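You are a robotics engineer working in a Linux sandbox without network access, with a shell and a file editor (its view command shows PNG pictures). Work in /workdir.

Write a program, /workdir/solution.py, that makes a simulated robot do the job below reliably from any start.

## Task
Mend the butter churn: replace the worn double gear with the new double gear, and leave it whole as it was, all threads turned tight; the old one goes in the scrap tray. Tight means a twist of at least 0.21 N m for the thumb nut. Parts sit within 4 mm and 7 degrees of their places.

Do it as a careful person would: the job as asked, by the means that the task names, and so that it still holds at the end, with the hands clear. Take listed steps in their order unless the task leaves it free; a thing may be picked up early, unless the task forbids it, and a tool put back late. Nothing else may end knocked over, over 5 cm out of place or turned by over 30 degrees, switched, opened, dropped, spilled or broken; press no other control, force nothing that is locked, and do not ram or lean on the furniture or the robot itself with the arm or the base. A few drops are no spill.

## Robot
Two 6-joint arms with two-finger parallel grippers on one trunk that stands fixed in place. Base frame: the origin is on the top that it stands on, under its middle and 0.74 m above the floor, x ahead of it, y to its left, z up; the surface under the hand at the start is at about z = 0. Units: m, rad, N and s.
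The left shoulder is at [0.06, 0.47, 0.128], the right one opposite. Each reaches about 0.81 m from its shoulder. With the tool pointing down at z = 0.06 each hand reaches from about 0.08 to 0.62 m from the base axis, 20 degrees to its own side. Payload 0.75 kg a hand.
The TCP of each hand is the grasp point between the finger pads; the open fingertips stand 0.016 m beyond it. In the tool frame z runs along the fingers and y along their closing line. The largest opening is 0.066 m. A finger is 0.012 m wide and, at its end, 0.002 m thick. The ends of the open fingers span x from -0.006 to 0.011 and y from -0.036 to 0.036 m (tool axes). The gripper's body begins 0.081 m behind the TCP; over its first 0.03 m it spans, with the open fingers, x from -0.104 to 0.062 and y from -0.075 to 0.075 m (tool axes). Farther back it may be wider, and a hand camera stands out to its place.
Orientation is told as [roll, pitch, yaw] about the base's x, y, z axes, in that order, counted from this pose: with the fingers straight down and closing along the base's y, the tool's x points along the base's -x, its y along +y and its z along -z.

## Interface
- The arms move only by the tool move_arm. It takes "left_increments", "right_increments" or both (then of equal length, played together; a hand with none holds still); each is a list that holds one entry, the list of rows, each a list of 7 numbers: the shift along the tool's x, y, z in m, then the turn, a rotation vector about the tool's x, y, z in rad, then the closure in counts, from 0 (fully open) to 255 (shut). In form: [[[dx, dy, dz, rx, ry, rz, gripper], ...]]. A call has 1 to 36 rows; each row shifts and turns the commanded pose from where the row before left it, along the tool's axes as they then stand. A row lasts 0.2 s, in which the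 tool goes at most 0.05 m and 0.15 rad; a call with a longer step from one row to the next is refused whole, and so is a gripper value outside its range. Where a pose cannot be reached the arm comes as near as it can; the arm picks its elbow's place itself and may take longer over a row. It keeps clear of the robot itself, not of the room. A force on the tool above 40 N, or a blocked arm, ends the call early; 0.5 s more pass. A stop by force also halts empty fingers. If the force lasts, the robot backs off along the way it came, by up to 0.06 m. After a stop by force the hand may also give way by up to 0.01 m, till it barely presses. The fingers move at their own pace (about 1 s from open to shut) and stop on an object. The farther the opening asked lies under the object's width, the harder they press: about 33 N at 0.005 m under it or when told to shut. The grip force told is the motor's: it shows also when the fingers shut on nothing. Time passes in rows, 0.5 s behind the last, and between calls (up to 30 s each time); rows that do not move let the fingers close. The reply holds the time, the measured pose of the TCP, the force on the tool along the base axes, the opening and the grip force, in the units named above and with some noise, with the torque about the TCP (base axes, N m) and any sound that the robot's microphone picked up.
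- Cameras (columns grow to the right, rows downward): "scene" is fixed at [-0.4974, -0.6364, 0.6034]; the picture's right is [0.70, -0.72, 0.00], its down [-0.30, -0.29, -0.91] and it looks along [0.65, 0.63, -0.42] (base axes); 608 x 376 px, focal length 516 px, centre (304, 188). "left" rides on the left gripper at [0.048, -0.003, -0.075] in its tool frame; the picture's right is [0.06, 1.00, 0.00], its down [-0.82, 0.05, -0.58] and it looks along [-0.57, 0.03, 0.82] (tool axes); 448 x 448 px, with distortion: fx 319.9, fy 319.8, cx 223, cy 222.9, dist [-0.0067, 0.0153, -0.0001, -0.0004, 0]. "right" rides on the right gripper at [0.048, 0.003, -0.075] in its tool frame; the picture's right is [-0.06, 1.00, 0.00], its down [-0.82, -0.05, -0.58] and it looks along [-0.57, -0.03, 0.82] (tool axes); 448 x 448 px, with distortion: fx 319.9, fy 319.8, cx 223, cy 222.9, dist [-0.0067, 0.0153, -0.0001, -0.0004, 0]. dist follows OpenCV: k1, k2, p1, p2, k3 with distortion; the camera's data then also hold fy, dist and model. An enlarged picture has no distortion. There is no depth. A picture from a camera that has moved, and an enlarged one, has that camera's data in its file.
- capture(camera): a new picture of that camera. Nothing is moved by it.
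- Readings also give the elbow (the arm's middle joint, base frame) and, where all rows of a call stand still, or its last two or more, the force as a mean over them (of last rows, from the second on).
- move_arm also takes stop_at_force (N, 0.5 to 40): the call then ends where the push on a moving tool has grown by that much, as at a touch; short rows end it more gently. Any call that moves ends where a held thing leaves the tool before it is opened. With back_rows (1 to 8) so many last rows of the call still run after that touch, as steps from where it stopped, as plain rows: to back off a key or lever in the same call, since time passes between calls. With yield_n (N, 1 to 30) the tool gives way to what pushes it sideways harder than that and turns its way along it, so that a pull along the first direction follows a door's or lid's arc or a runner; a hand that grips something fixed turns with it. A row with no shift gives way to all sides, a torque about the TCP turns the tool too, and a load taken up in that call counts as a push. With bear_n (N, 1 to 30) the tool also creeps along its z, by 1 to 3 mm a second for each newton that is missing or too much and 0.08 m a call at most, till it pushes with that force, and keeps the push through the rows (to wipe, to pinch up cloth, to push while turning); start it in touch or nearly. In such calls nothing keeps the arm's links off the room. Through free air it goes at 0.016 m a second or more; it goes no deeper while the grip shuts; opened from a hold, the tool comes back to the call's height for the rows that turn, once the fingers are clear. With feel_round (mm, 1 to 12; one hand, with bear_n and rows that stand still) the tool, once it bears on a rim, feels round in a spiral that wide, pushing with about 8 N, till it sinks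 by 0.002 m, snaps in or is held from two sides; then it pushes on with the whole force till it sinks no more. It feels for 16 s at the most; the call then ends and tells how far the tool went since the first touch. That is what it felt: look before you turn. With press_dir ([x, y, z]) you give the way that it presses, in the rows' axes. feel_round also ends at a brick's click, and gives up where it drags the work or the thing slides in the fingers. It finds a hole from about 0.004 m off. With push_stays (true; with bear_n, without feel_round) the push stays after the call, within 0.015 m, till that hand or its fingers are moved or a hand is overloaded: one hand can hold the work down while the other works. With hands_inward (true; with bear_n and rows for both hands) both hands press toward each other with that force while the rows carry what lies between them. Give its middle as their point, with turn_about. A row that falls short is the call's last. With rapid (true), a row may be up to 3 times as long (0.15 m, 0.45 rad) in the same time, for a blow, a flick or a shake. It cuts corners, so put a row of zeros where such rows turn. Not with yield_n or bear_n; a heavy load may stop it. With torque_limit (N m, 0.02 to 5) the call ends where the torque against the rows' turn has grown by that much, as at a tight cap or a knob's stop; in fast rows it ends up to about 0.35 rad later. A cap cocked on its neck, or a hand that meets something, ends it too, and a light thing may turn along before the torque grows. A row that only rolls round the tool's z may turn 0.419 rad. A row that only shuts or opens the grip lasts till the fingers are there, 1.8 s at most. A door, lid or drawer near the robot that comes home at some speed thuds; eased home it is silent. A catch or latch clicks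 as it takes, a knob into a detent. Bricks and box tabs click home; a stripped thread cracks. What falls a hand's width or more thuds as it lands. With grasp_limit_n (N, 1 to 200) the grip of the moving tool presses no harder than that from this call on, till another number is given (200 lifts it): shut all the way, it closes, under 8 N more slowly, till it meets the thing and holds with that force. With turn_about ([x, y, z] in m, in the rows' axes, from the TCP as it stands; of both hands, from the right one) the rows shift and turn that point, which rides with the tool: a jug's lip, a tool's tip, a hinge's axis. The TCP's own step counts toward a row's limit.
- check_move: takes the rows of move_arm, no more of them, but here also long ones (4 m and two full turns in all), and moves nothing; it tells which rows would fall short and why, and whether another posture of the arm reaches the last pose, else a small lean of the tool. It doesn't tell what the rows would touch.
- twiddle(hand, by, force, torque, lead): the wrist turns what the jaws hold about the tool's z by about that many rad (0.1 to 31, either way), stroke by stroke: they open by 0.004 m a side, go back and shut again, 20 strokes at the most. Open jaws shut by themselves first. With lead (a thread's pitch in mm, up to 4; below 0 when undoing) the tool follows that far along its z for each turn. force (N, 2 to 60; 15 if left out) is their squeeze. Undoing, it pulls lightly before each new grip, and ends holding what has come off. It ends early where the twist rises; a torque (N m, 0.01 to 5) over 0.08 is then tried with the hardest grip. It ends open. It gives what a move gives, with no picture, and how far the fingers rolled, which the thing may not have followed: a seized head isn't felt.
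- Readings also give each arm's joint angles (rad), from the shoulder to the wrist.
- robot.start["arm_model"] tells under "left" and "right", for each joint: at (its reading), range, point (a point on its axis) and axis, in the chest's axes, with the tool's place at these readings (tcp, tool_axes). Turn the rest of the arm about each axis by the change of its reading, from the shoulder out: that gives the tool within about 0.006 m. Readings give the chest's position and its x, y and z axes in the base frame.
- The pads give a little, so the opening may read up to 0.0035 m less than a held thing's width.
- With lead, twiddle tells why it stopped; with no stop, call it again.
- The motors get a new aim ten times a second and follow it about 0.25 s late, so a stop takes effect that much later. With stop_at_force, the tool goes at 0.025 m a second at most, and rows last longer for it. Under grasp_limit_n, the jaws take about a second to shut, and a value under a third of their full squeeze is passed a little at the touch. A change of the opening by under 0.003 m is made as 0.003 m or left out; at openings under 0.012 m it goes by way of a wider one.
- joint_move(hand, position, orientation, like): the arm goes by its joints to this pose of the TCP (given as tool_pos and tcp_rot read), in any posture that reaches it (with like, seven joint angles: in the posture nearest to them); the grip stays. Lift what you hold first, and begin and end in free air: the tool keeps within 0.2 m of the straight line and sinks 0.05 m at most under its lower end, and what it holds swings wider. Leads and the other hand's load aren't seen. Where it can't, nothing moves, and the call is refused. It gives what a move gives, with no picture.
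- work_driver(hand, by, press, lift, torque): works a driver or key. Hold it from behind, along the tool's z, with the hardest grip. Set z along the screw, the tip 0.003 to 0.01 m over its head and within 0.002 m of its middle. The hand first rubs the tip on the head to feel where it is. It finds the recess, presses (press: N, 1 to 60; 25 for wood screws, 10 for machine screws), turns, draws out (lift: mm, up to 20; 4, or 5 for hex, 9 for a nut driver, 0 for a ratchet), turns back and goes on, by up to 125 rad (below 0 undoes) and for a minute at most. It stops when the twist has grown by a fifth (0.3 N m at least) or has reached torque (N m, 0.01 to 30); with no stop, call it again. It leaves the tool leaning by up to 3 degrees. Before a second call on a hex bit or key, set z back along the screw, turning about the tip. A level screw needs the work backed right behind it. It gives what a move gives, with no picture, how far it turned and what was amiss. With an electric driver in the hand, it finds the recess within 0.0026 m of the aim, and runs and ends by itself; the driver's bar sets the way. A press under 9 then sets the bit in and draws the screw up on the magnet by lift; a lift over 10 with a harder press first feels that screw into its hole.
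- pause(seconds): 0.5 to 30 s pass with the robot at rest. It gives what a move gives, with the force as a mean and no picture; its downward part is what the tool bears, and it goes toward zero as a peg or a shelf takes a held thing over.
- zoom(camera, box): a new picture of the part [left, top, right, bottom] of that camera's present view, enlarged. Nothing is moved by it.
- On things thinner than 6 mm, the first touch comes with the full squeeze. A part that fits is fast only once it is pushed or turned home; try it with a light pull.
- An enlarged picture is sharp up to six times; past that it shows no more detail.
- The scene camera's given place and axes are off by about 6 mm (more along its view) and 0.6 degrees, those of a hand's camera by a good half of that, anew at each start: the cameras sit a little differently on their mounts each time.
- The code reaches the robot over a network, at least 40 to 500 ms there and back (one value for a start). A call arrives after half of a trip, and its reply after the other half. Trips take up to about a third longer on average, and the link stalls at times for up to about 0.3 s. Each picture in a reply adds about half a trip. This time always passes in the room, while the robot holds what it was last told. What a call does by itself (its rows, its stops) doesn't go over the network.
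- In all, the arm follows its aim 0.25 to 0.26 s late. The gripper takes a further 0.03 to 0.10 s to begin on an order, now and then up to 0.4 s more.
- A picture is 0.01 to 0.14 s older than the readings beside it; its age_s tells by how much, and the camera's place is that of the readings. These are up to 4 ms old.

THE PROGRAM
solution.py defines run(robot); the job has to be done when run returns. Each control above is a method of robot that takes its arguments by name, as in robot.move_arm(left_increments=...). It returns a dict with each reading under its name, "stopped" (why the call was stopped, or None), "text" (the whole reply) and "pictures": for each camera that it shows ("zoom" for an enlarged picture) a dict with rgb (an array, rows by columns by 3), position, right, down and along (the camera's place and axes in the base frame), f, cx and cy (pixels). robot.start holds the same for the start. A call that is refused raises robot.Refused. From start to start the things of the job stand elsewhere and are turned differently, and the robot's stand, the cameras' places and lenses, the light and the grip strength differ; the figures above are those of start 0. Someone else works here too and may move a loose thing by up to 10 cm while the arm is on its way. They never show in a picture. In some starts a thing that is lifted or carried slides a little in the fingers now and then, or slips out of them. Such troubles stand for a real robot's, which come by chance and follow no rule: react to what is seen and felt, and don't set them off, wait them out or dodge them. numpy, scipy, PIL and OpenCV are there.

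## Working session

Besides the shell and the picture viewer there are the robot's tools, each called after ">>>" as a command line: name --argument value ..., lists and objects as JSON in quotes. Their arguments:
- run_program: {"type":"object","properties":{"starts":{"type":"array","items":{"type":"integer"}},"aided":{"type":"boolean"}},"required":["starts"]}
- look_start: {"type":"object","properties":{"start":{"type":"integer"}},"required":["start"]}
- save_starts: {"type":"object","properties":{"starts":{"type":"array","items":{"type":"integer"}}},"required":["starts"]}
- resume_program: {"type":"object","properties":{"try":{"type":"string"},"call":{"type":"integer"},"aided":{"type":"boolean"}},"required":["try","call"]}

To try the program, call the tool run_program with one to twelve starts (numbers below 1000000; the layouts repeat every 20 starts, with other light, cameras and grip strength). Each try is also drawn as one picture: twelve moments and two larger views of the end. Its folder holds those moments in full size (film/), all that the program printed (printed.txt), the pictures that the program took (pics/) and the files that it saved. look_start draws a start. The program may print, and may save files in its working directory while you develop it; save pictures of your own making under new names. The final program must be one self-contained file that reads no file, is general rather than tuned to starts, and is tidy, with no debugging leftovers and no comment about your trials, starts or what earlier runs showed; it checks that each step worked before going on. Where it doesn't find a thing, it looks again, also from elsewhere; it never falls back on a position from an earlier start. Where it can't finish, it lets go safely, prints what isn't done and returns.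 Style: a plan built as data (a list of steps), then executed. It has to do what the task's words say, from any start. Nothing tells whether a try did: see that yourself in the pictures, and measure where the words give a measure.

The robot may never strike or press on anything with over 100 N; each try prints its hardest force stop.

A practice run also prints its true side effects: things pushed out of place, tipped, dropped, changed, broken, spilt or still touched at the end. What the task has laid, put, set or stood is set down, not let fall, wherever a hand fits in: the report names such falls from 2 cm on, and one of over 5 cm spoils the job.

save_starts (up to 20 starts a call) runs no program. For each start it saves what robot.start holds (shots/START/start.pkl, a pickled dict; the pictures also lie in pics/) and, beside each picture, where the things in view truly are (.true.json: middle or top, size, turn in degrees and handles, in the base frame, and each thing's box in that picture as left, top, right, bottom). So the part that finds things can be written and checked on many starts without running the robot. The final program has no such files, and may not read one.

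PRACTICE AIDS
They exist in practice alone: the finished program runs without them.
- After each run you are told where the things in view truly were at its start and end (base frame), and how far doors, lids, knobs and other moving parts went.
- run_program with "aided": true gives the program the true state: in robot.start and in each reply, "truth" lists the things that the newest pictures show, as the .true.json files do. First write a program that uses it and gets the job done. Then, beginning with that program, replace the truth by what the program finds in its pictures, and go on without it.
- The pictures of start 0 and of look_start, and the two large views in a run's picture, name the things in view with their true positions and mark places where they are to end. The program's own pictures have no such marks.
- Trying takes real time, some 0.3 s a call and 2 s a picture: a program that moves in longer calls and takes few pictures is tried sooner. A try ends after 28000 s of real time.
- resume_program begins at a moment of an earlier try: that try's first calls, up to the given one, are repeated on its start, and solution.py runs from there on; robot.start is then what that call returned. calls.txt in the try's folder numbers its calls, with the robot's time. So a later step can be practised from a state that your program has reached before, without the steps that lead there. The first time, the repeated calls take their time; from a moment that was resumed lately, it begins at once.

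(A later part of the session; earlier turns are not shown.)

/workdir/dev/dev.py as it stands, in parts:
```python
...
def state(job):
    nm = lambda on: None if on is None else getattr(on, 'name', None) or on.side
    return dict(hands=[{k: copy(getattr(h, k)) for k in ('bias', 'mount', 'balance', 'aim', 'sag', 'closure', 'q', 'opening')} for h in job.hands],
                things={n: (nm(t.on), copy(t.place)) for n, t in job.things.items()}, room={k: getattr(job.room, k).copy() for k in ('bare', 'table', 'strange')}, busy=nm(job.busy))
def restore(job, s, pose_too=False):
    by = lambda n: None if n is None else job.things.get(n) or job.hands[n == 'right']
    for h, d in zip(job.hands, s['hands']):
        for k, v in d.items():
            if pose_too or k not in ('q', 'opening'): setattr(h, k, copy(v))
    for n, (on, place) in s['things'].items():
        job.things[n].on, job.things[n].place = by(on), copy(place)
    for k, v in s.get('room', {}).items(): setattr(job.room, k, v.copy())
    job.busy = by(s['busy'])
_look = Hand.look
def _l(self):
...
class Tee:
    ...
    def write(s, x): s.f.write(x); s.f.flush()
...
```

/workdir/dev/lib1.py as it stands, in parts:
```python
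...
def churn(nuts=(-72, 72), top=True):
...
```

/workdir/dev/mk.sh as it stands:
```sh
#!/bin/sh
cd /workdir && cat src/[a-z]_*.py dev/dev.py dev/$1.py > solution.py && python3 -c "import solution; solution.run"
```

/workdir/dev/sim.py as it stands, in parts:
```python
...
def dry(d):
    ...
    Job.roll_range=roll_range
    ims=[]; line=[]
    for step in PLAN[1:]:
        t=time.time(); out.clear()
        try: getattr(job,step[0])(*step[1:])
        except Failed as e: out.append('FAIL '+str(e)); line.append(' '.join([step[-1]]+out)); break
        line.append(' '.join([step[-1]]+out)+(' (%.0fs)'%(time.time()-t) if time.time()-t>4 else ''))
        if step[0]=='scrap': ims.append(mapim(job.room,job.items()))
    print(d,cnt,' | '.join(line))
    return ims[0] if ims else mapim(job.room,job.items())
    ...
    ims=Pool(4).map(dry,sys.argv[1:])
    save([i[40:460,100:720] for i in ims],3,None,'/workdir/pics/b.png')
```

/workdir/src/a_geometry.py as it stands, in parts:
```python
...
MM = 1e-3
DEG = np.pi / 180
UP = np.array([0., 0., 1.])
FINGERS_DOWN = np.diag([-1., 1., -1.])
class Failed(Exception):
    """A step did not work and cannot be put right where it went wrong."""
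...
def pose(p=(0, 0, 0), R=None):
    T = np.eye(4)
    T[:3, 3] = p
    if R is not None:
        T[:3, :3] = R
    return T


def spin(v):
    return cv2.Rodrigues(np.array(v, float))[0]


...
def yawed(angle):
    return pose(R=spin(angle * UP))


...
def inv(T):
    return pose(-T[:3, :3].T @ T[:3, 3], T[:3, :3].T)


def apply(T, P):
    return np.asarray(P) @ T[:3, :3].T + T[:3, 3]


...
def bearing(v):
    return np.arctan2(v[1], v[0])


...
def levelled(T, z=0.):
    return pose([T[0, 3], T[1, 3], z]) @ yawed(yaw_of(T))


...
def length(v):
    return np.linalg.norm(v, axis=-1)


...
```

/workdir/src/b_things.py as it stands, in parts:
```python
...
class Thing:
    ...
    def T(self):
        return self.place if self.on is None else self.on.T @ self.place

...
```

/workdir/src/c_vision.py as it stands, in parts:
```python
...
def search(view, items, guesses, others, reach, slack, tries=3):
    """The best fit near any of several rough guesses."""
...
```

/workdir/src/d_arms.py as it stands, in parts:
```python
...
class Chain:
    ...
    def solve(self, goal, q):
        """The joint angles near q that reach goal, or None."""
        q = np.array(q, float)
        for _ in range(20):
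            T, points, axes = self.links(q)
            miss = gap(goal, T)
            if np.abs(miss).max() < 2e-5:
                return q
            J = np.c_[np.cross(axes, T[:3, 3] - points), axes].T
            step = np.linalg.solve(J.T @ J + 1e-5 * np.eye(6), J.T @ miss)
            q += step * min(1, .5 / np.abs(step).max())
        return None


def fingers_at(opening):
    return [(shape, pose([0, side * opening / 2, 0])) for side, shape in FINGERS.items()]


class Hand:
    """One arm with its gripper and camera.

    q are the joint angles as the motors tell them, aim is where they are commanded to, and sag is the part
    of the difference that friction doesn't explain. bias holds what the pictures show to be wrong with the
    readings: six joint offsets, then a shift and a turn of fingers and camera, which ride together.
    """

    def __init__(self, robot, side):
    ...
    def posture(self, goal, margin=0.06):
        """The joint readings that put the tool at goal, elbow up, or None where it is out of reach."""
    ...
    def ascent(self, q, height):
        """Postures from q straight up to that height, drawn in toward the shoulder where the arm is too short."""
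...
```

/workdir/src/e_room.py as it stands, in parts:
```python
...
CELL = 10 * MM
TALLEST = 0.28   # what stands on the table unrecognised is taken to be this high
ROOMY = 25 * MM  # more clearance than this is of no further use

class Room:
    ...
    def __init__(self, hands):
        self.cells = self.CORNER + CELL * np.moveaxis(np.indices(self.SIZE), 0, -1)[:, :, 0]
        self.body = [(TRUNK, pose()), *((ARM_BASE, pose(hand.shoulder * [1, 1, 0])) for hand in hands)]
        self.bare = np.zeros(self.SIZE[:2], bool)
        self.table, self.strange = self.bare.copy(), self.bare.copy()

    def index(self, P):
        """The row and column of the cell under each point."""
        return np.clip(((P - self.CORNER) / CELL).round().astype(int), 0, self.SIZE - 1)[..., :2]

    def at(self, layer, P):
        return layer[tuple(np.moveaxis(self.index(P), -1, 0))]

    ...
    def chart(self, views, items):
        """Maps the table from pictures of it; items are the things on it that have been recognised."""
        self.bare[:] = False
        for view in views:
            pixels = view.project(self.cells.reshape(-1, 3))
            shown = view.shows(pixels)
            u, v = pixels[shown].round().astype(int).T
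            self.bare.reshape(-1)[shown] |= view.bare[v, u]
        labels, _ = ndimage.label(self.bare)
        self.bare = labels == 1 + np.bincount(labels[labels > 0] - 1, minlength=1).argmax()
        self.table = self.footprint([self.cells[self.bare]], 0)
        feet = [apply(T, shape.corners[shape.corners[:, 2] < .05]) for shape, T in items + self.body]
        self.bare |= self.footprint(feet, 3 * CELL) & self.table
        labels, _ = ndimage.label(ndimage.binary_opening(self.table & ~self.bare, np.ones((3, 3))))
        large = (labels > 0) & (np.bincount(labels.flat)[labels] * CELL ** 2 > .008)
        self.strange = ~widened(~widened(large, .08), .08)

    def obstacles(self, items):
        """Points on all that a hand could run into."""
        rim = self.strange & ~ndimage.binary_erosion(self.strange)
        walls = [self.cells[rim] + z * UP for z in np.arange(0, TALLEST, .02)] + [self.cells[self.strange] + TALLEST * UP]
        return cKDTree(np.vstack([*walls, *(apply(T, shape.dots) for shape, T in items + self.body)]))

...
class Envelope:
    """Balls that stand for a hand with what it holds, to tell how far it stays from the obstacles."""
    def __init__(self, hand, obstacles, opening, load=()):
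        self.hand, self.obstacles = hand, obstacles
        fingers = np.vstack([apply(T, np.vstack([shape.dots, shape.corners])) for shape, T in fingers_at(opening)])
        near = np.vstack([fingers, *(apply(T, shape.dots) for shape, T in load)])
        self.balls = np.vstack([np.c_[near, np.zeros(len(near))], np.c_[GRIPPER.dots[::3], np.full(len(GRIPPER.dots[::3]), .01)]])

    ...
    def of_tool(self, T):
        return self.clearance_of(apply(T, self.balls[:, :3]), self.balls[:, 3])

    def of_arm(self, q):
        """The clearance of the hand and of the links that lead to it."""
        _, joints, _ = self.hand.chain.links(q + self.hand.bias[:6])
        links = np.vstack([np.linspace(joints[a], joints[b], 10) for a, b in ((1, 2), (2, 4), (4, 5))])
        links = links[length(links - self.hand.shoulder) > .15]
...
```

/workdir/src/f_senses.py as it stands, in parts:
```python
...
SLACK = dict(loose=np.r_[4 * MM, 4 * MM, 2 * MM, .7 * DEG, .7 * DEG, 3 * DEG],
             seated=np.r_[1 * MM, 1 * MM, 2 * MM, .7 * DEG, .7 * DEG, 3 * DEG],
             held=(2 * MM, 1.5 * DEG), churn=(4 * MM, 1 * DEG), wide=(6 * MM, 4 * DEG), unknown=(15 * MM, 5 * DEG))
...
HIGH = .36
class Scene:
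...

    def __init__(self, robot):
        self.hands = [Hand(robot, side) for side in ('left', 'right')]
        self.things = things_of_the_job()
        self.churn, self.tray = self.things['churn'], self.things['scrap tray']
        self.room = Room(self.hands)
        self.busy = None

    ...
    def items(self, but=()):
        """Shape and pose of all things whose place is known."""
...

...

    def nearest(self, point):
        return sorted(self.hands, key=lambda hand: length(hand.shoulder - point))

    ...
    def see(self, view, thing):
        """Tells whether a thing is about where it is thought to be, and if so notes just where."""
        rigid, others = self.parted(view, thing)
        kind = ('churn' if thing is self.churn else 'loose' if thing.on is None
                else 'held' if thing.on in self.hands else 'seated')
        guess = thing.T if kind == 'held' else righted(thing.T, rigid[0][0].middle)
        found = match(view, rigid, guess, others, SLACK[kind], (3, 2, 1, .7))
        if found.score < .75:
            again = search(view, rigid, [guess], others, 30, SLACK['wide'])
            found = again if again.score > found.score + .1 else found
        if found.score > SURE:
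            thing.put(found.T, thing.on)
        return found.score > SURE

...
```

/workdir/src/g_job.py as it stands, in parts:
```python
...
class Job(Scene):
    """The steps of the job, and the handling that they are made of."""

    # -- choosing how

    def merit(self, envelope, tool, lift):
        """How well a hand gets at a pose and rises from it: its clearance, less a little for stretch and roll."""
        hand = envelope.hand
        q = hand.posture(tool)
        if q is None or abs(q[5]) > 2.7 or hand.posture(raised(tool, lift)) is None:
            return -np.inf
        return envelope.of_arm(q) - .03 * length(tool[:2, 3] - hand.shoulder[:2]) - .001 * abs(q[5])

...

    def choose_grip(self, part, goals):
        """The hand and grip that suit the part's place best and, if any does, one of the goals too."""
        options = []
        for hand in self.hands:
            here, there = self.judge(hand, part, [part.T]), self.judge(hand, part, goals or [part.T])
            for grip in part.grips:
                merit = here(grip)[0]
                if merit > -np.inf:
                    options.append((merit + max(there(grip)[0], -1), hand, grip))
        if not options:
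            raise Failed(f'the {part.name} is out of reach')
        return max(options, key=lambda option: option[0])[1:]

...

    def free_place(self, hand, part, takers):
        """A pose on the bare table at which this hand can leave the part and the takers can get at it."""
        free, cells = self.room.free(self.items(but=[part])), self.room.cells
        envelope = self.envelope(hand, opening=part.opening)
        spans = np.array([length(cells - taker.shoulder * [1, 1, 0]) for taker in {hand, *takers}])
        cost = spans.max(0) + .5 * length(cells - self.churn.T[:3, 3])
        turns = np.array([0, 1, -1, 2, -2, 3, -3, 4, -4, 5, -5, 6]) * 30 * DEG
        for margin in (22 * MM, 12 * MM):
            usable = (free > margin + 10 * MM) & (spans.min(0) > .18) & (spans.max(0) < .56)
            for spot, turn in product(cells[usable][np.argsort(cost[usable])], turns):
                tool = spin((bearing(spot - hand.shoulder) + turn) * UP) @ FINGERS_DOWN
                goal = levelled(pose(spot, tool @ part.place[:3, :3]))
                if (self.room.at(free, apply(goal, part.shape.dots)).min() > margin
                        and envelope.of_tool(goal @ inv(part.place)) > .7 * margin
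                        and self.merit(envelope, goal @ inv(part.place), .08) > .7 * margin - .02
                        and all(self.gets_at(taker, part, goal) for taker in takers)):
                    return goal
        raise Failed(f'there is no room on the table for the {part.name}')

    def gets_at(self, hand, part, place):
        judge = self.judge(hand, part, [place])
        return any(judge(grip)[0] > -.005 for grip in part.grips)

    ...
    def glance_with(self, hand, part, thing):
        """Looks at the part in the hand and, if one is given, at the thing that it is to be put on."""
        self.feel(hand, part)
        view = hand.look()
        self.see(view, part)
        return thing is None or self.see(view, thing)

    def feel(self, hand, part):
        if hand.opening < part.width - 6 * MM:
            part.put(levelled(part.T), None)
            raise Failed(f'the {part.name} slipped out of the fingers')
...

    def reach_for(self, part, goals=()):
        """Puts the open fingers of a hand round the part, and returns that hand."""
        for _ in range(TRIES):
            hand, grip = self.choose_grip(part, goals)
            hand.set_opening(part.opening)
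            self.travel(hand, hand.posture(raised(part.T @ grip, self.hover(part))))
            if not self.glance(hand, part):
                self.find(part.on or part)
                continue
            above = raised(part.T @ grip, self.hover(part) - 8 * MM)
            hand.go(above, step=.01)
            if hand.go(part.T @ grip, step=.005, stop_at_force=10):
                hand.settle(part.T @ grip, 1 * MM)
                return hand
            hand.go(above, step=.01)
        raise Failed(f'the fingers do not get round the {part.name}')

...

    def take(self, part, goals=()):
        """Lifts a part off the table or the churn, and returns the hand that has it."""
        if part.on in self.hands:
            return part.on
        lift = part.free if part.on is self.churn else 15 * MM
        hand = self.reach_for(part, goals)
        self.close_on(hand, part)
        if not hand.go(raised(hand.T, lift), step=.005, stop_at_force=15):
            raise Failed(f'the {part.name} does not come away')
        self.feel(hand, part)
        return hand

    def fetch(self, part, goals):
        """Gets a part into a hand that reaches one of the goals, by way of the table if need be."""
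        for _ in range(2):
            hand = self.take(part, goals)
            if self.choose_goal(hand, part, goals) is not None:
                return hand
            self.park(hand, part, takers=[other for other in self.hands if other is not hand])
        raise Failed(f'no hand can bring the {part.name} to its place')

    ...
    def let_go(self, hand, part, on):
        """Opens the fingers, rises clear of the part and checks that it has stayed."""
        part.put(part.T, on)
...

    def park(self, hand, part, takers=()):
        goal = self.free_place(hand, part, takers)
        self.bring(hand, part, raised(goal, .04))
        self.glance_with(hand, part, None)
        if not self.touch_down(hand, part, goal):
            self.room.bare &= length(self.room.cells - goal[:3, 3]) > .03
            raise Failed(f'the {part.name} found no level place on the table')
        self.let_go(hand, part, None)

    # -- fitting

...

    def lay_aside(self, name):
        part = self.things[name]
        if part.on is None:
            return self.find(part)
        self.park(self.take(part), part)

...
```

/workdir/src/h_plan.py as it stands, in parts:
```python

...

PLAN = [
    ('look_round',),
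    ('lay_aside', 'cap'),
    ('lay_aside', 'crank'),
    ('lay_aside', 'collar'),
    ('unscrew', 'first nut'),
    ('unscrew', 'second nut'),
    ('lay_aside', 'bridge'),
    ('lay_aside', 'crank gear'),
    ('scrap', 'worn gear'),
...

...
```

View /workdir/pics/b.png

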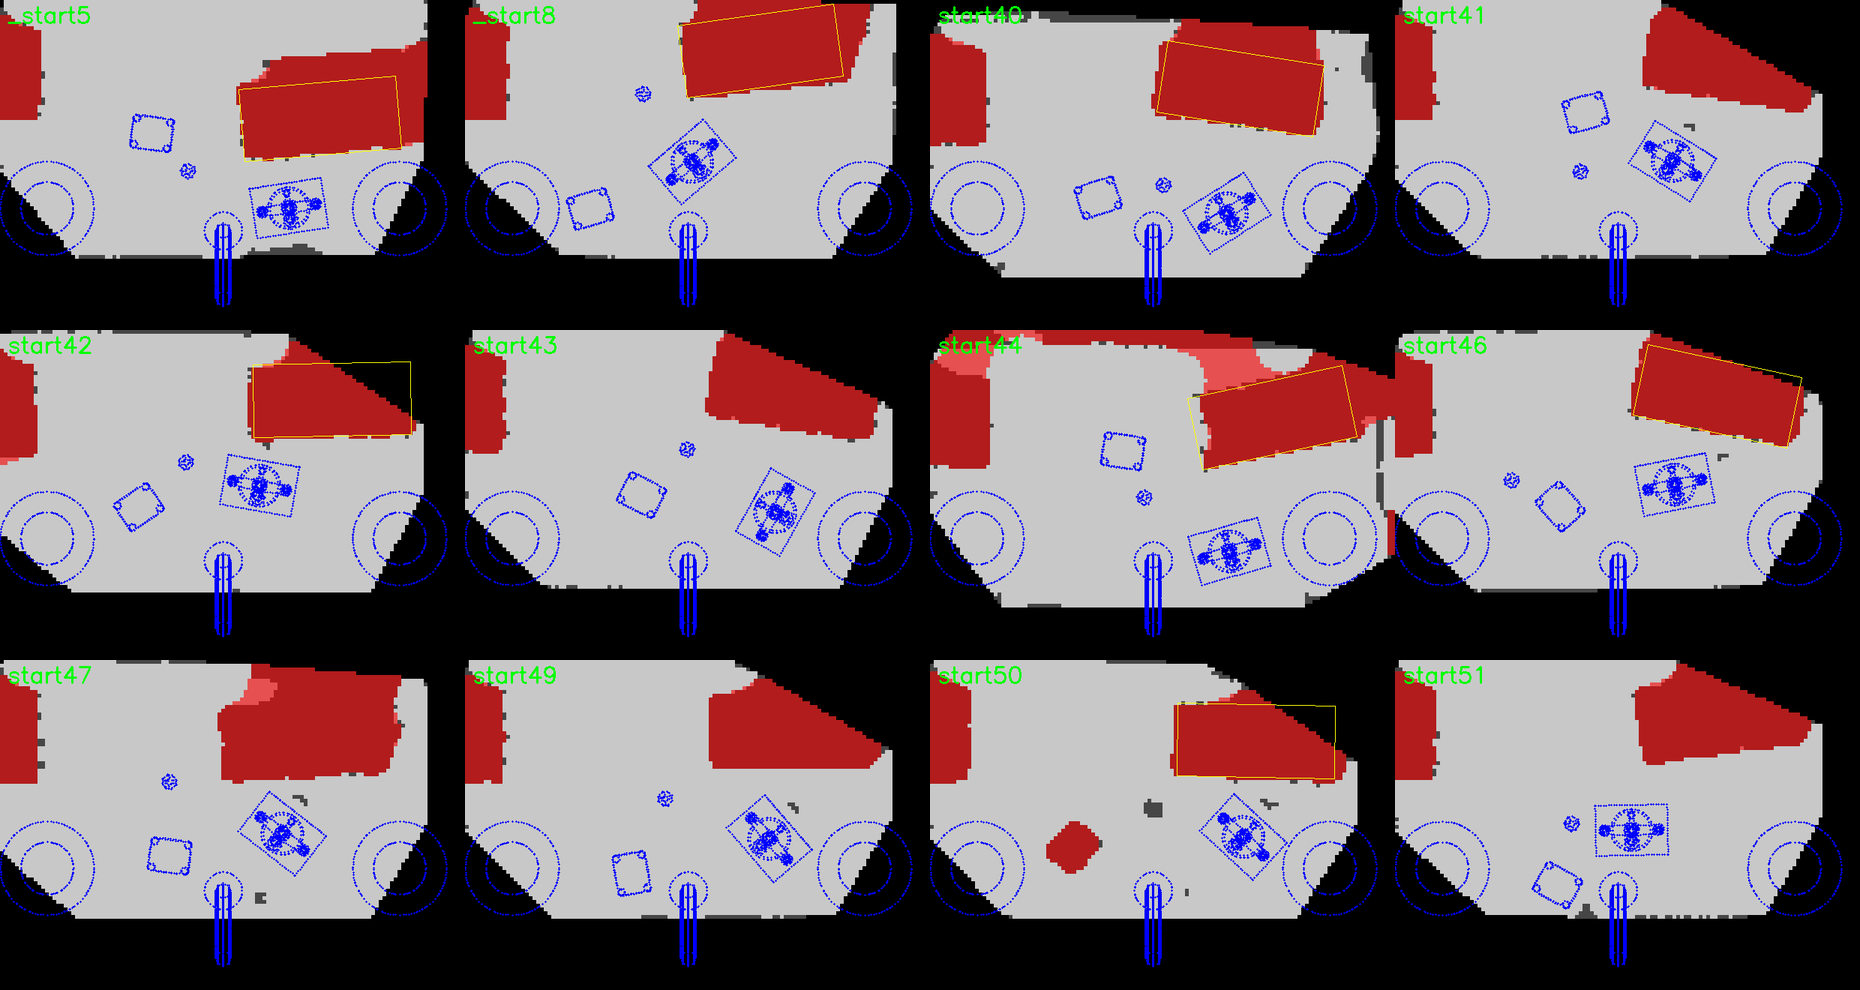

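```bash
cd /workdir; python3 - <<'E'
p='src/e_room.py'; s=open(p).read()
s=s.replace("CELL ** 2 > .008)","CELL ** 2 > .02)")
open(p,'w').write(s)
p='src/g_job.py'; s=open(p).read()
a=s.index("    def free_place("); b=s.index("    def gets_at(")
s=s[:a]+'''    def free_place(self, hand, part, grip, takers=()):
        """A pose on the bare table at which this hand can leave the part and the takers can get at it."""
        kept = [(other.shape, T) for other, T in self.reserved.items() if other is not part]
        free, cells = self.room.free(self.items(but=[part]) + kept), self.room.cells
        envelope = Envelope(hand, self.room.obstacles(self.items(but=[part]) + kept), part.opening,
                            [(part.shape, inv(grip))])
        spans = np.array([length(cells - taker.shoulder * [1, 1, 0]) for taker in {hand, *takers}])
        cost = spans.max(0) + .5 * length(cells - self.churn.T[:3, 3])
        turns = np.array([0, 1, -1, 2, -2, 3, -3, 4, -4, 5, -5, 6]) * 30 * DEG
        for margin in (22 * MM, 12 * MM):
            usable = (free > margin + 10 * MM) & (spans.min(0) > .18) & (spans.max(0) < .56)
            for spot, turn in product(cells[usable][np.argsort(cost[usable])], turns):
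                tool = spin((bearing(spot - hand.shoulder) + turn) * UP) @ FINGERS_DOWN
                goal = levelled(pose(spot, tool @ grip[:3, :3].T))
                if (self.room.at(free, apply(goal, part.shape.dots)).min() > margin
                        and envelope.of_tool(goal @ grip) > .7 * margin
                        and self.merit(envelope, goal @ grip, .08) > -np.inf
                        and all(envelope.of_arm(q) > .7 * margin for q in hand.ascent(hand.posture(goal @ grip), HIGH))
                        and all(self.gets_at(taker, part, goal) for taker in takers)):
                    return goal
        raise Failed(f'there is no room on the table for the {part.name}')

'''+s[b:]
s=s.replace("goal = self.free_place(hand, part, takers)","goal = self.free_place(hand, part, inv(part.place), takers)")
s=s.replace('''    # -- choosing how
''','''    def __init__(self, robot):
        super().__init__(robot)
        self.reserved = {}

    # -- choosing how
''')
s=s.replace('''    def lay_aside(self, name):
''','''    def reserve_room(self, name):
        part = self.things[name]
        hand, grip = self.choose_grip(part, ())
        self.reserved[part] = self.free_place(hand, part, grip)

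    def lay_aside(self, name):
''')
s=s.replace('''        self.let_go(hand, part, None)

''','''        self.reserved.pop(part, None)
        self.let_go(hand, part, None)

''')
open(p,'w').write(s)
p='src/h_plan.py'; s=open(p).read()
s=s.replace("""    ('lay_aside', 'cap'),
""","""    ('reserve_room', 'bridge'),
    ('lay_aside', 'cap'),
""")
open(p,'w').write(s)
p='dev/dev.py'; s=open(p).read()
s=s.replace("busy=nm(job.busy))","busy=nm(job.busy), reserved={p.name: T.copy() for p, T in job.reserved.items()})")
s=s.replace("    job.busy = by(s['busy'])\n","    job.busy = by(s['busy']); job.reserved = {by(n): T for n, T in s.get('reserved', {}).items()}\n")
open(p,'w').write(s)
E
sed -i "s/' | '.join(line))/' | '.join(line),flush=True)/; s/Pool(4)/Pool(2)/; s/for i in ims\],3,None/for i in ims],4,465/" dev/sim.py
OMP_NUM_THREADS=1 python3 dev/sim.py runs/019_start5 runs/019_start8 runs/020_start4[0-9] runs/020_start51 | sed 's/first nut/n1/g; s/second nut/n2/g; s/crank gear/cg/g; s/runs.0.._start//'
```

```text
5 [16, 4] bridge | cap R25 | crank R25 FAIL there is no room on the table for the crank
40 [304, 87] bridge | cap R25 | crank R25 | collar R25 | n1 roll 2.4 R17 | n2 roll 5.7 R25 | bridge R25 | cg R25 | worn gear R25 L9 | new gear R25 | cg R18 | bridge R20 | n2 R25 roll 5.7 | n1 R25 roll 2.4 | collar R25 | crank R25 | cap R25 | rest
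8 [278, 78] bridge | cap R25 | crank R25 | collar R25 | n1 roll 5.7 L25 | n2 roll 2.9 R24 | bridge R25 | cg R25 | worn gear L25 | new gear L25 | cg R25 | bridge R25 | n2 R20 roll 3.0 | n1 L25 roll 5.7 | collar R25 | crank R25 | cap R23 | rest
41 [265, 77] bridge | cap R25 | crank R25 | collar R25 | n1 roll 5.7 R25 | n2 roll 5.7 R25 | bridge R25 | cg R25 | worn gear R25 L14 | new gear R25 | cg R22 | bridge R21 | n2 R21 roll 5.7 | n1 R25 roll 5.7 | collar R16 | crank R17 | cap R18 | rest
42 [324, 92] bridge | cap R25 | crank R25 | collar R25 | n1 roll 3.6 R25 | n2 roll 2.8 R25 | bridge R25 | cg R25 | worn gear R25 L17 | new gear L25 R18 | cg R25 | bridge R25 | n2 R25 roll 3.0 | n1 R7 roll 3.6 | collar R21 | crank R17 | cap R23 | rest
44 [309, 88] bridge | cap R25 | crank R25 | collar R25 | n1 roll 2.3 R13 | n2 roll 5.7 R25 | bridge R25 | cg R25 | worn gear R25 L17 | new gear R25 | cg R18 | bridge R20 | n2 R21 roll 5.7 | n1 R8 roll 2.3 | collar R19 | crank R15 | cap R24 | rest
43 [263, 77] bridge | cap R25 | crank R25 | collar R25 | n1 roll 5.7 R25 | n2 roll 5.7 R25 | bridge R25 | cg R25 | worn gear R25 L19 | new gear R25 | cg R25 | bridge R16 | n2 R23 roll 5.7 | n1 R18 roll 5.7 | collar R16 | crank R24 | cap R25 | rest
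46 [302, 87] bridge | cap R25 | crank R25 | collar R25 | n1 roll 5.7 R25 | n2 roll 3.0 R25 | bridge R25 | cg R25 | worn gear R25 L16 | new gear L25 R18 | cg R20 | bridge R19 | n2 R25 roll 3.1 | n1 R14 roll 5.7 | collar R22 | crank R16 | cap R23 | rest
51 [245, 70] bridge | cap R25 | crank R25 | collar R25 | n1 roll 5.7 L25 | n2 roll 5.7 R25 | bridge R25 | cg R25 | worn gear L25 | new gear L4 | cg R23 | bridge R25 | n2 R25 roll 5.7 | n1 L25 roll 5.7 | collar R25 | crank R25 | cap R23 | rest
47 [405, 113] bridge | cap R25 | crank R25 | collar R25 | n1 roll 0.6 R16 | n2 roll 5.7 R25 | bridge R14 | cg R25 | worn gear R25 L18 | new gear L25 R17 | cg R18 | bridge R17 | n2 R21 roll 5.7 | n1 R12 roll 0.9 | collar R25 | crank R16 | cap R20 | rest
49 [292, 84] bridge | cap R25 | crank R25 | collar R25 | n1 roll 2.9 R25 | n2 roll 5.7 R25 | bridge R25 | cg R25 | worn gear R25 L17 | new gear R23 | cg R19 | bridge R18 | n2 R17 roll 5.7 | n1 R15 roll 3.0 | collar R16 | crank R16 | cap R25 | rest
```

```bash
cd /workdir; python3 - <<'E'
p='src/e_room.py'; s=open(p).read()
s=s.replace('''TALLEST = 0.28   # what stands on the table unrecognised is taken to be this high
''','''TALLEST = 0.28   # what stands on the table unrecognised is taken to be as high as the leaflet,
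STEEPEST = 2.8   # and to rise from its front edge as steeply
''')
s=s.replace('''        rim = self.strange & ~ndimage.binary_erosion(self.strange)
        walls = [self.cells[rim] + z * UP for z in np.arange(0, TALLEST, .02)] + [self.cells[self.strange] + TALLEST * UP]
''','''        rise = ndimage.maximum_filter1d(STEEPEST * CELL * np.cumsum(self.strange, axis=0), 9, axis=1)
        top = np.minimum(rise, TALLEST) * self.strange
        foot = ndimage.minimum_filter(top, 3)
        walls = [self.cells[self.strange & (foot < z + .01) & (z < top + .01)] + z * UP
                 for z in np.arange(0, TALLEST + .01, .02)]
''')
open(p,'w').write(s)
E
OMP_NUM_THREADS=1 python3 dev/sim.py runs/019_start5 runs/019_start8 runs/020_start4[0279] | sed 's/first nut/n1/g; s/second nut/n2/g; s/crank gear/cg/g; s/runs.0.._start//'
```

```text
8 [250, 71] bridge | cap R25 | crank R25 | collar R25 | n1 roll 5.7 L25 | n2 roll 5.7 R25 | bridge R25 | cg R25 | worn gear L25 | new gear L25 | cg R25 | bridge R25 | n2 R25 roll 5.7 | n1 L25 roll 5.7 | collar R25 | crank R25 | cap R23 | rest
5 [97, 25] bridge | cap R25 | crank R25 | collar R25 | n1 roll 2.7 R25 FAIL there is no room on the table for the n1
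40 [304, 87] bridge | cap R25 | crank R25 | collar R25 | n1 roll 2.4 R17 | n2 roll 5.7 R25 | bridge R25 | cg R25 | worn gear R25 L24 | new gear R25 | cg R20 | bridge R16 | n2 R23 roll 5.7 | n1 R25 roll 2.4 | collar R25 | crank R25 | cap R25 | rest
42 [276, 80] bridge | cap R25 | crank R25 | collar R25 | n1 roll 5.7 R25 | n2 roll 5.7 R25 | bridge R25 | cg R25 | worn gear R25 L17 | new gear L25 R18 | cg R25 | bridge R25 | n2 R10 roll 5.7 | n1 R25 roll 5.7 | collar R25 | crank R25 | cap R23 | rest
47 [276, 80] bridge | cap R25 | crank R25 | collar R25 | n1 roll 5.7 R25 | n2 roll 5.7 R25 | bridge R25 | cg R25 | worn gear R25 L15 | new gear L25 R25 | cg R18 | bridge R25 | n2 R25 roll 5.7 | n1 R13 roll 5.7 | collar R23 | crank R23 | cap R23 | rest
49 [264, 77] bridge | cap R25 | crank R25 | collar R25 | n1 roll 5.7 R25 | n2 roll 5.7 R25 | bridge R25 | cg R25 | worn gear R25 L17 | new gear R23 | cg R19 | bridge R25 | n2 R17 roll 5.7 | n1 R13 roll 5.7 | collar R17 | crank R25 | cap R24 | rest
```

View /workdir/pics/b.png

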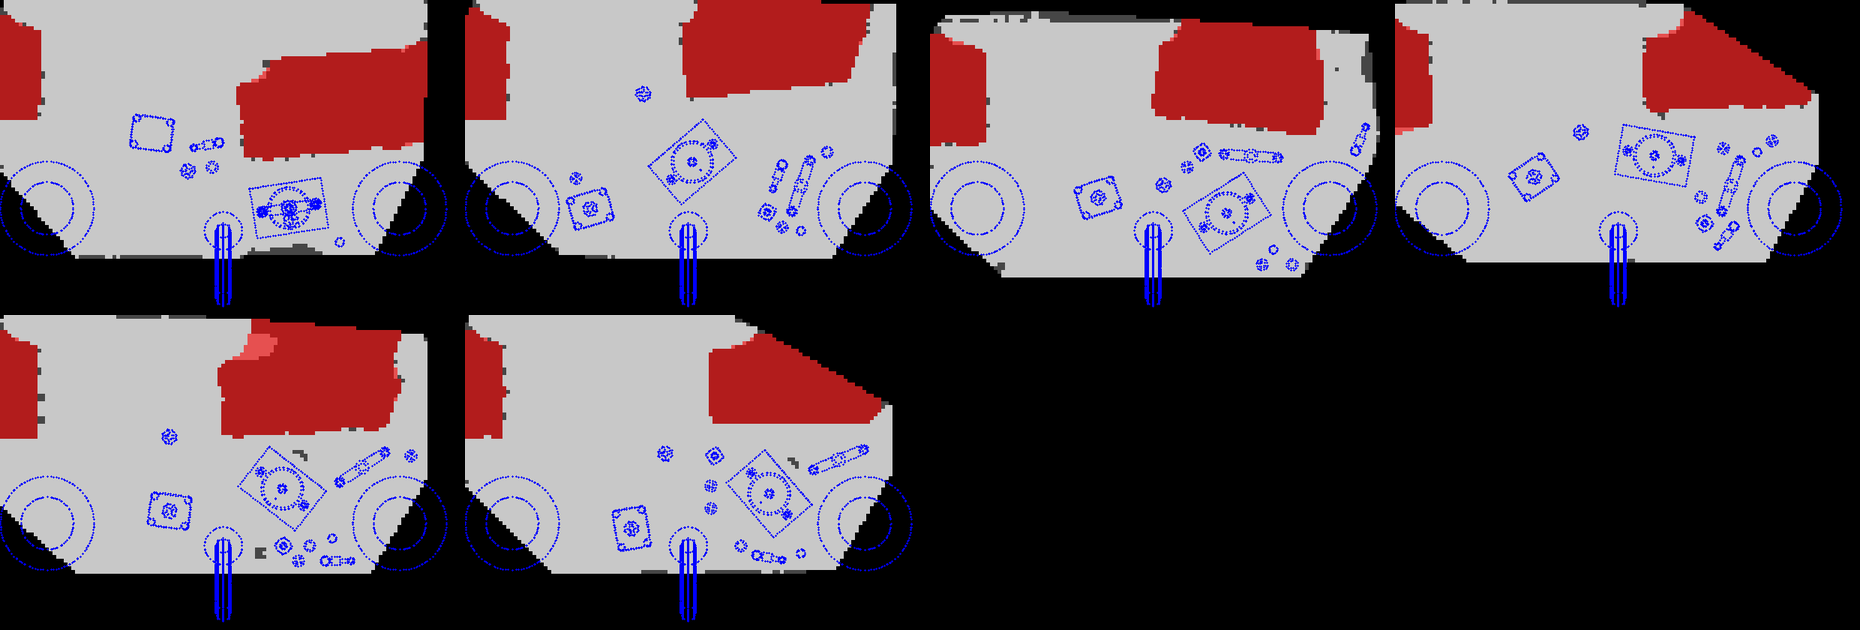

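```bash
cd /workdir; python3 - <<'E'
p='src/g_job.py'; s=open(p).read()
s=s.replace('''    def choose_grip(self, part, goals):
        """The hand and grip that suit the part's place best and, if any does, one of the goals too."""
        options = []
        for hand in self.hands:
''','''    def choose_grip(self, part, goals=(), hands=()):
        """The hand and grip that suit the part's place best and, if any does, one of the goals too."""
        options = []
        for hand in hands or self.hands:
''')
s=s.replace('''        raise Failed(f'there is no room on the table for the {part.name}')

    def gets_at''','''        return None

    def make_room(self, hand, part, grip, takers=()):
        """A free place for the part; where there is none, the other hand first clears parts over to its side."""
        other = self.other(hand)
        for spare in [*self.things.values()][::-1]:
            goal = self.free_place(hand, part, grip, takers)
            if goal is not None:
                return goal
            if (isinstance(spare, Part) and spare.on is None and spare is not part
                    and self.gets_at(hand, spare, spare.T) and self.gets_at(other, spare, spare.T)):
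                self.park(self.take(spare, hands=[other]), spare)
        raise Failed(f'there is no room on the table for the {part.name}')

    def gets_at''')
s=s.replace("goal = self.free_place(hand, part, inv(part.place), takers)","goal = self.make_room(hand, part, inv(part.place), takers)")
s=s.replace('''        hand, grip = self.choose_grip(part, ())
        self.reserved[part] = self.free_place(hand, part, grip)''','''        hand, grip = self.choose_grip(part)
        self.reserved[part] = self.make_room(hand, part, grip)''')
s=s.replace("def reach_for(self, part, goals=()):","def reach_for(self, part, goals=(), hands=()):")
s=s.replace("hand, grip = self.choose_grip(part, goals)\n            hand.set","hand, grip = self.choose_grip(part, goals, hands)\n            hand.set")
s=s.replace("def take(self, part, goals=()):","def take(self, part, goals=(), hands=()):")
s=s.replace("hand = self.reach_for(part, goals)","hand = self.reach_for(part, goals, hands)")
s=s.replace("takers=[other for other in self.hands if other is not hand])","takers=[self.other(hand)])")
open(p,'w').write(s)
p='src/f_senses.py'; s=open(p).read()
s=s.replace('''    def nearest(self, point):''','''    def other(self, hand):
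        return self.hands[hand is self.hands[0]]

    def nearest(self, point):''')
open(p,'w').write(s)
E
OMP_NUM_THREADS=1 python3 dev/sim.py runs/019_start5 runs/020_start44| sed 's/first nut/n1/g; s/second nut/n2/g; s/crank gear/cg/g; s/runs.0.._start//'
```

```text
44 [309, 88] bridge | cap R25 | crank R25 | collar R25 | n1 roll 2.3 R13 | n2 roll 5.7 R25 | bridge R25 | cg R25 | worn gear R25 L17 | new gear R25 | cg R19 | bridge R17 | n2 R10 [route 8<13] roll 5.7 | n1 R8 roll 2.3 | collar R19 | crank R24 | cap R24 | rest
5 [392, 109] bridge | cap R25 | crank R25 | collar R25 | n1 roll 2.7 R25 L19 (60s) | n2 roll 5.7 R25 L22 (92s) | bridge R25 | cg R25 L18 (54s) | worn gear R25 L14 L13 (5s) | new gear R12 | cg L25 R25 | bridge R16 | n2 L20 R21 roll 5.7 | n1 L20 R19 roll 1.2 | collar L25 R15 | crank R17 | cap R20 | rest
```

```bash
cd /workdir; python3 - <<'E'
p='src/f_senses.py'; s=open(p).read()
s=s.replace('''            again = search(view, rigid, [guess], others, 30, SLACK['wide'])
''','''            turns = np.arange(4) * thing.period / 4 if 0 < thing.period < 1 else [0]
            again = search(view, rigid, [guess @ yawed(turn) for turn in turns], others, 30, SLACK['wide'])
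''')
open(p,'w').write(s)
p='src/g_job.py'; s=open(p).read()
s=s.replace('''        self.see(view, part)
        return thing is None or self.see(view, thing)
''','''        self.see(view, part)
        there = thing is None or self.see(view, thing)
        if there and thing is self.churn and part.follows:
            self.see(view, self.things[part.follows])
        return there
''')
open(p,'w').write(s)
E
echo > dev/p0.py; sh dev/mk.sh p0
```

```text
(no output)
```

>>> run_program --starts '[43,41]' --aided true

```text
start 43: the program ran to its end; ended at 444 s after 242 calls; force stops 0; side effects: churn wheel is still touched; picture: runs/021_start43/film.png
truly, at the start (base frame, m): churn frame middle [0.128, -0.23, 0.096], turned -29.0 degrees; churn jar middle [0.128, -0.23, 0.078], turned -29.0 degrees; gear plate middle [0.128, -0.23, 0.148], turned -29.0 degrees; new double gear middle [0.296, 0.005, 0.011], turned -115.0 degrees; crank gear middle [0.128, -0.23, 0.183], turned -29.0 degrees; gear bridge middle [0.128, -0.23, 0.16], turned -29.0 degrees; churn crank middle [0.13, -0.226, 0.208], turned -29.0 degrees; crank cap middle [0.128, -0.23, 0.211], turned -29.0 degrees; thumb nut middle [0.065, -0.196, 0.186], turned -29.0 degrees; thumb nut middle [0.191, -0.265, 0.186], turned -29.0 degrees; worn double gear middle [0.112, -0.259, 0.153], turned -29.0 degrees; churn scrap top [0.171, 0.128, 0.004], turned -117.0 degrees; window gable middle [0.32, 0.575, 0.073], turned 90.0 degrees; door gable middle [0.38, 0.575, 0.073], turned 90.0 degrees; leaflet middle [0.45, -0.275, 0.133], turned -99.0 degrees; gingerbread wall middle [0.44, 0.575, 0.045], turned 90.0 degrees
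truly, at the end (base frame, m): churn frame middle [0.123, -0.235, 0.096], turned -26.0 degrees; churn jar middle [0.123, -0.235, 0.078], turned -26.0 degrees; churn paddle middle [0.123, -0.235, 0.094], turned -26.0 degrees; gear plate middle [0.123, -0.235, 0.148], turned -26.0 degrees; small gear middle [0.123, -0.234, 0.148], turned -26.0 degrees; new double gear middle [0.296, 0.005, 0.011], turned -115.0 degrees; crank gear middle [0.23, -0.06, 0.06], turned -53.0 degrees; gear bridge middle [0.239, -0.387, 0.018], turned 83.0 degrees; crank collar middle [-0.03, -0.248, 0.005], turned 83.0 degrees; churn crank middle [0.267, -0.155, 0.021], turned 26.0 degrees; crank cap middle [-0.011, -0.298, 0.008], turned 82.0 degrees; thumb nut middle [-0.041, -0.169, 0.008], turned 16.0 degrees; thumb nut middle [0.188, -0.1, 0.008], turned -47.0 degrees; worn double gear middle [0.109, -0.263, 0.153], turned -26.0 degrees; churn scrap top [0.171, 0.128, 0.004], turned -117.0 degrees; scrap tray middle [0.171, 0.128, 0.011], turned -117.0 degrees
lay_aside: the crank gear found no level place on the table
lay_aside: the crank gear found no level place on the table
lay_aside: the crank gear found no level place on the table
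Not done: lay_aside crank gear; scrap worn gear; fit new gear; fit crank gear; fit bridge; screw_on second nut; screw_on first nut; fit collar; fit crank; fit cap; rest

start 41: the program ran to its end; ended at 382 s after 172 calls; force stops 0; side effects: none; picture: runs/021_start41/film.png
truly, at the start (base frame, m): churn frame middle [0.18, -0.143, 0.096], turned -122.0 degrees; churn jar middle [0.181, -0.143, 0.078], turned -122.0 degrees; churn paddle middle [0.181, -0.143, 0.094], turned -122.0 degrees; gear plate middle [0.181, -0.143, 0.148], turned -122.0 degrees; new double gear middle [0.153, 0.102, 0.011], turned -78.0 degrees; crank gear middle [0.181, -0.143, 0.183], turned -122.0 degrees; gear bridge middle [0.181, -0.143, 0.16], turned -122.0 degrees; crank collar middle [0.181, -0.143, 0.183], turned -122.0 degrees; churn crank middle [0.184, -0.146, 0.208], turned -122.0 degrees; crank cap middle [0.181, -0.143, 0.211], turned -122.0 degrees; thumb nut middle [0.218, -0.082, 0.186], turned -122.0 degrees; thumb nut middle [0.143, -0.204, 0.186], turned -122.0 degrees; worn double gear middle [0.153, -0.126, 0.153], turned -122.0 degrees; churn scrap top [0.309, 0.089, 0.004], turned 106.0 degrees; window gable middle [0.32, 0.575, 0.073], turned 90.0 degrees; door gable middle [0.38, 0.575, 0.073], turned 90.0 degrees
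truly, at the end (base frame, m): churn frame middle [0.181, -0.143, 0.096], turned -122.0 degrees; churn jar middle [0.181, -0.143, 0.078], turned -122.0 degrees; churn paddle middle [0.181, -0.143, 0.094], turned -122.0 degrees; gear plate middle [0.181, -0.143, 0.148], turned -122.0 degrees; new double gear middle [0.155, 0.12, 0.011], turned -65.0 degrees; crank gear middle [0.181, -0.143, 0.183], turned -122.0 degrees; gear bridge middle [0.181, -0.143, 0.16], turned -122.0 degrees; crank collar middle [0.215, -0.29, 0.005], turned 107.0 degrees; churn crank middle [0.224, -0.374, 0.021], turned -180.0 degrees; crank cap middle [0.174, -0.331, 0.008], turned 139.0 degrees; thumb nut middle [0.154, 0.086, 0.015], turned -106.0 degrees; thumb nut middle [0.143, -0.205, 0.186], turned -122.0 degrees; worn double gear middle [0.153, -0.127, 0.153], turned -122.0 degrees; churn scrap top [0.309, 0.089, 0.004], turned 106.0 degrees; window gable middle [0.32, 0.575, 0.073], turned 90.0 degrees; door gable middle [0.38, 0.575, 0.073], turned 90.0 degrees
unscrew: the right hand was stopped on its way
unscrew: the first nut slipped out of the fingers
unscrew: the right hand does not reach
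Not done: unscrew first nut; unscrew second nut; lay_aside bridge; lay_aside crank gear; scrap worn gear; fit new gear; fit crank gear; fit bridge; screw_on second nut; screw_on first nut; fit collar; fit crank; fit cap; rest
```

```bash
cd /workdir; sed -n '/== lay_aside cap/,/== lay_aside collar/p' runs/021_start43/out.txt | cut -c1-230
```

```text
== lay_aside cap from call 48
    r #49 t94 travel<reach_for<take p [ 129.08 -228.27  246.48] r-0.23 miss [-1.09  1.38 -2.52  0.22  0.08 -0.02] F [0.8 2.1 1.1] Mz -0.01 w35.1 
  see[22] churn True 0.90/1202 change [-1.06  0.04  0.25 -0.25  0.   -0.09] tilt 0.2 z 0.2
  see[22] cap True 0.94/120 change [-0.03  0.17 -0.19  0.28 -0.14  0.02] place [-0.11  0.14 -0.19  0.32  0.01  0.02]
    r #51 t96 go<reach_for<take p [ 129.3  -229.34  241.15] r-0.23 miss [ 0.26 -0.13  0.09  0.05 -0.24  0.2 ] F [0.7 1.7 1.8] Mz 0.04 w35.1 
    r #52 t97 go<reach_for<take p [ 128.5  -230.37  224.53] r-0.22 miss [-0.53 -1.15  1.48 -0.09 -0.06 -0.38] F [-0.2  0.2  1.2] Mz 0.00 w35.1 
    r #53 t98 go<settle<reach_for p [ 128.59 -228.97  222.72] r-0.23 miss [-0.45  0.25 -0.34  0.41 -0.08  0.16] F [-0.3  0.7  1.5] Mz 0.03 w35.1 
    r #54 t99 grip<close_on<take p [ 128.78 -229.12  222.67] r-0.23 miss  F [-0.1  0.1  3.7] Mz 0.01 w20.7 
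    r #55 t101 go<take<lay_aside p [ 128.99 -229.6   236.88] r-0.23 miss [ 0.21 -0.48 -0.79 -0.34  0.02 -0.05] F [-1.5 -0.1 -0.8] Mz 0.02 w20.7 
    r #56 t108 travel<bring<park p [ -10.64 -299.66   60.74] r-1.52 miss [ 1.81  1.23  1.13 -0.14  0.12 -0.01] F [-0.2  0.3  1.6] Mz 0.00 w20.7 
  see[23] cap True 0.82/142 change [-0.22 -0.05 -0.2  -0.12 -0.06  0.08] tilt 0.3 z 40.9
    r #58 t110 go<touch_down<park p [ -11.12 -300.94   28.63] r-1.50 miss [ 1.09 -0.06 -0.18 -0.08 -0.39 -0.48] F [-0.7 -0.2  0.6] Mz 0.01 w20.7 
    r #59 t112 go<touch_down<park p [ -12.53 -300.63   19.79] r-1.49 miss [-0.33  0.25  8.98 -0.21 -0.36 -0.41] F [0.6 0.  0.1] Mz 0.02 w20.7 stopped in row 6 (right hand): the force on the tool changed by as much as was asked; th
    r #60 t112 grip<let_go<park p [ -13.24 -300.73   19.68] r-1.49 miss  F [-0.7  0.8 -0.3] Mz 0.01 w35.7 
    r #61 t114 go<let_go<park p [ -12.66 -302.39   44.54] r-1.49 miss [ 0.59 -1.66 -1.14 -0.22 -0.01 -0.19] F [-0.1  0.9 -2. ] Mz -0.02 w35.7 
  see[24] cap True 0.82/123 change [-0.29 -0.19 -0.63  0.1   0.34 -0.05] tilt 0.1 z -0.6
   done True real 41 cpu 1
== lay_aside crank from call 62
    r #64 t123 travel<reach_for<take p [ 131.09 -229.52  259.09] r0.28 miss [ 0.73  0.16 -1.35 -0.56  0.23  0.26] F [-0.6 -1.8 -1.2] Mz 0.02 w35.7 
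  see[25] churn True 0.89/1180 change [ 0.11 -0.12  0.08  0.21  0.01  0.07] tilt 0.0 z 0.3
  see[25] crank True 0.92/324 change [ 0.04 -0.16  0.04 -0.17 -0.22  0.  ] place [ 0.11 -0.12  0.04 -0.04 -0.28  0.  ]
    r #66 t124 go<reach_for<take p [ 130.91 -229.84  252.3 ] r0.29 miss [ 0.47  0.27 -0.26  0.13  0.26 -0.27] F [0.2 3.1 1.4] Mz 0.01 w35.7 
    r #67 t127 go<reach_for<take p [ 129.81 -230.05  206.72] r0.29 miss [-0.63  0.06  0.37  0.01  0.07  0.15] F [-0.1  0.4  1.5] Mz -0.01 w35.7 
    r #68 t128 grip<close_on<take p [ 129.81 -230.05  206.52] r0.29 miss  F [-0.2  0.   6. ] Mz 0.03 w22.5 
    r #69 t131 go<take<lay_aside p [ 129.24 -230.71  235.04] r0.29 miss [-0.56 -0.66 -1.48 -0.19 -0.09  0.2 ] F [-0.1  0.4 -3.2] Mz -0.04 w22.5 
    r #70 t136 travel<bring<park p [ 267.42 -156.46   58.76] r-0.98 miss [-1.62  1.52 -0.41  0.16  0.26  0.08] F [ 0.6 -0.5  0. ] Mz 0.03 w22.5 
  see[26] crank True 0.92/474 change [-0.23  0.5  -0.44  0.28  0.18 -0.07] tilt 0.6 z 39.1
    r #72 t138 go<touch_down<park p [ 268.87 -157.27   28.27] r-0.97 miss [-0.33  1.1  -0.33 -0.39  0.28 -0.03] F [ 0.4 -0.3 -0.2] Mz 0.00 w22.5 
    r #73 t140 go<touch_down<park p [ 268.43 -158.4    19.06] r-0.98 miss [-0.77 -0.03  8.46 -0.05  0.14  0.09] F [ 1.   0.5 -0.6] Mz 0.04 w22.5 stopped in row 7 (right hand): the force on the tool changed by as much as was asked;
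    r #74 t141 grip<let_go<park p [ 268.16 -158.8    18.98] r-0.97 miss  F [ 0.1 -1.  -0.4] Mz 0.00 w36.6 
    r #75 t143 go<let_go<park p [ 266.56 -161.     69.55] r-0.98 miss [-1.59 -2.21 -3.62 -0.61  0.33  0.23] F [ 0.2  0.3 -1.1] Mz -0.02 w36.6 
  see[27] crank True 0.94/331 change [ 0.11  0.01  0.04  0.19 -0.09  0.05] tilt 0.2 z -0.5
   done True real 48 cpu 1
== lay_aside collar from call 76
```

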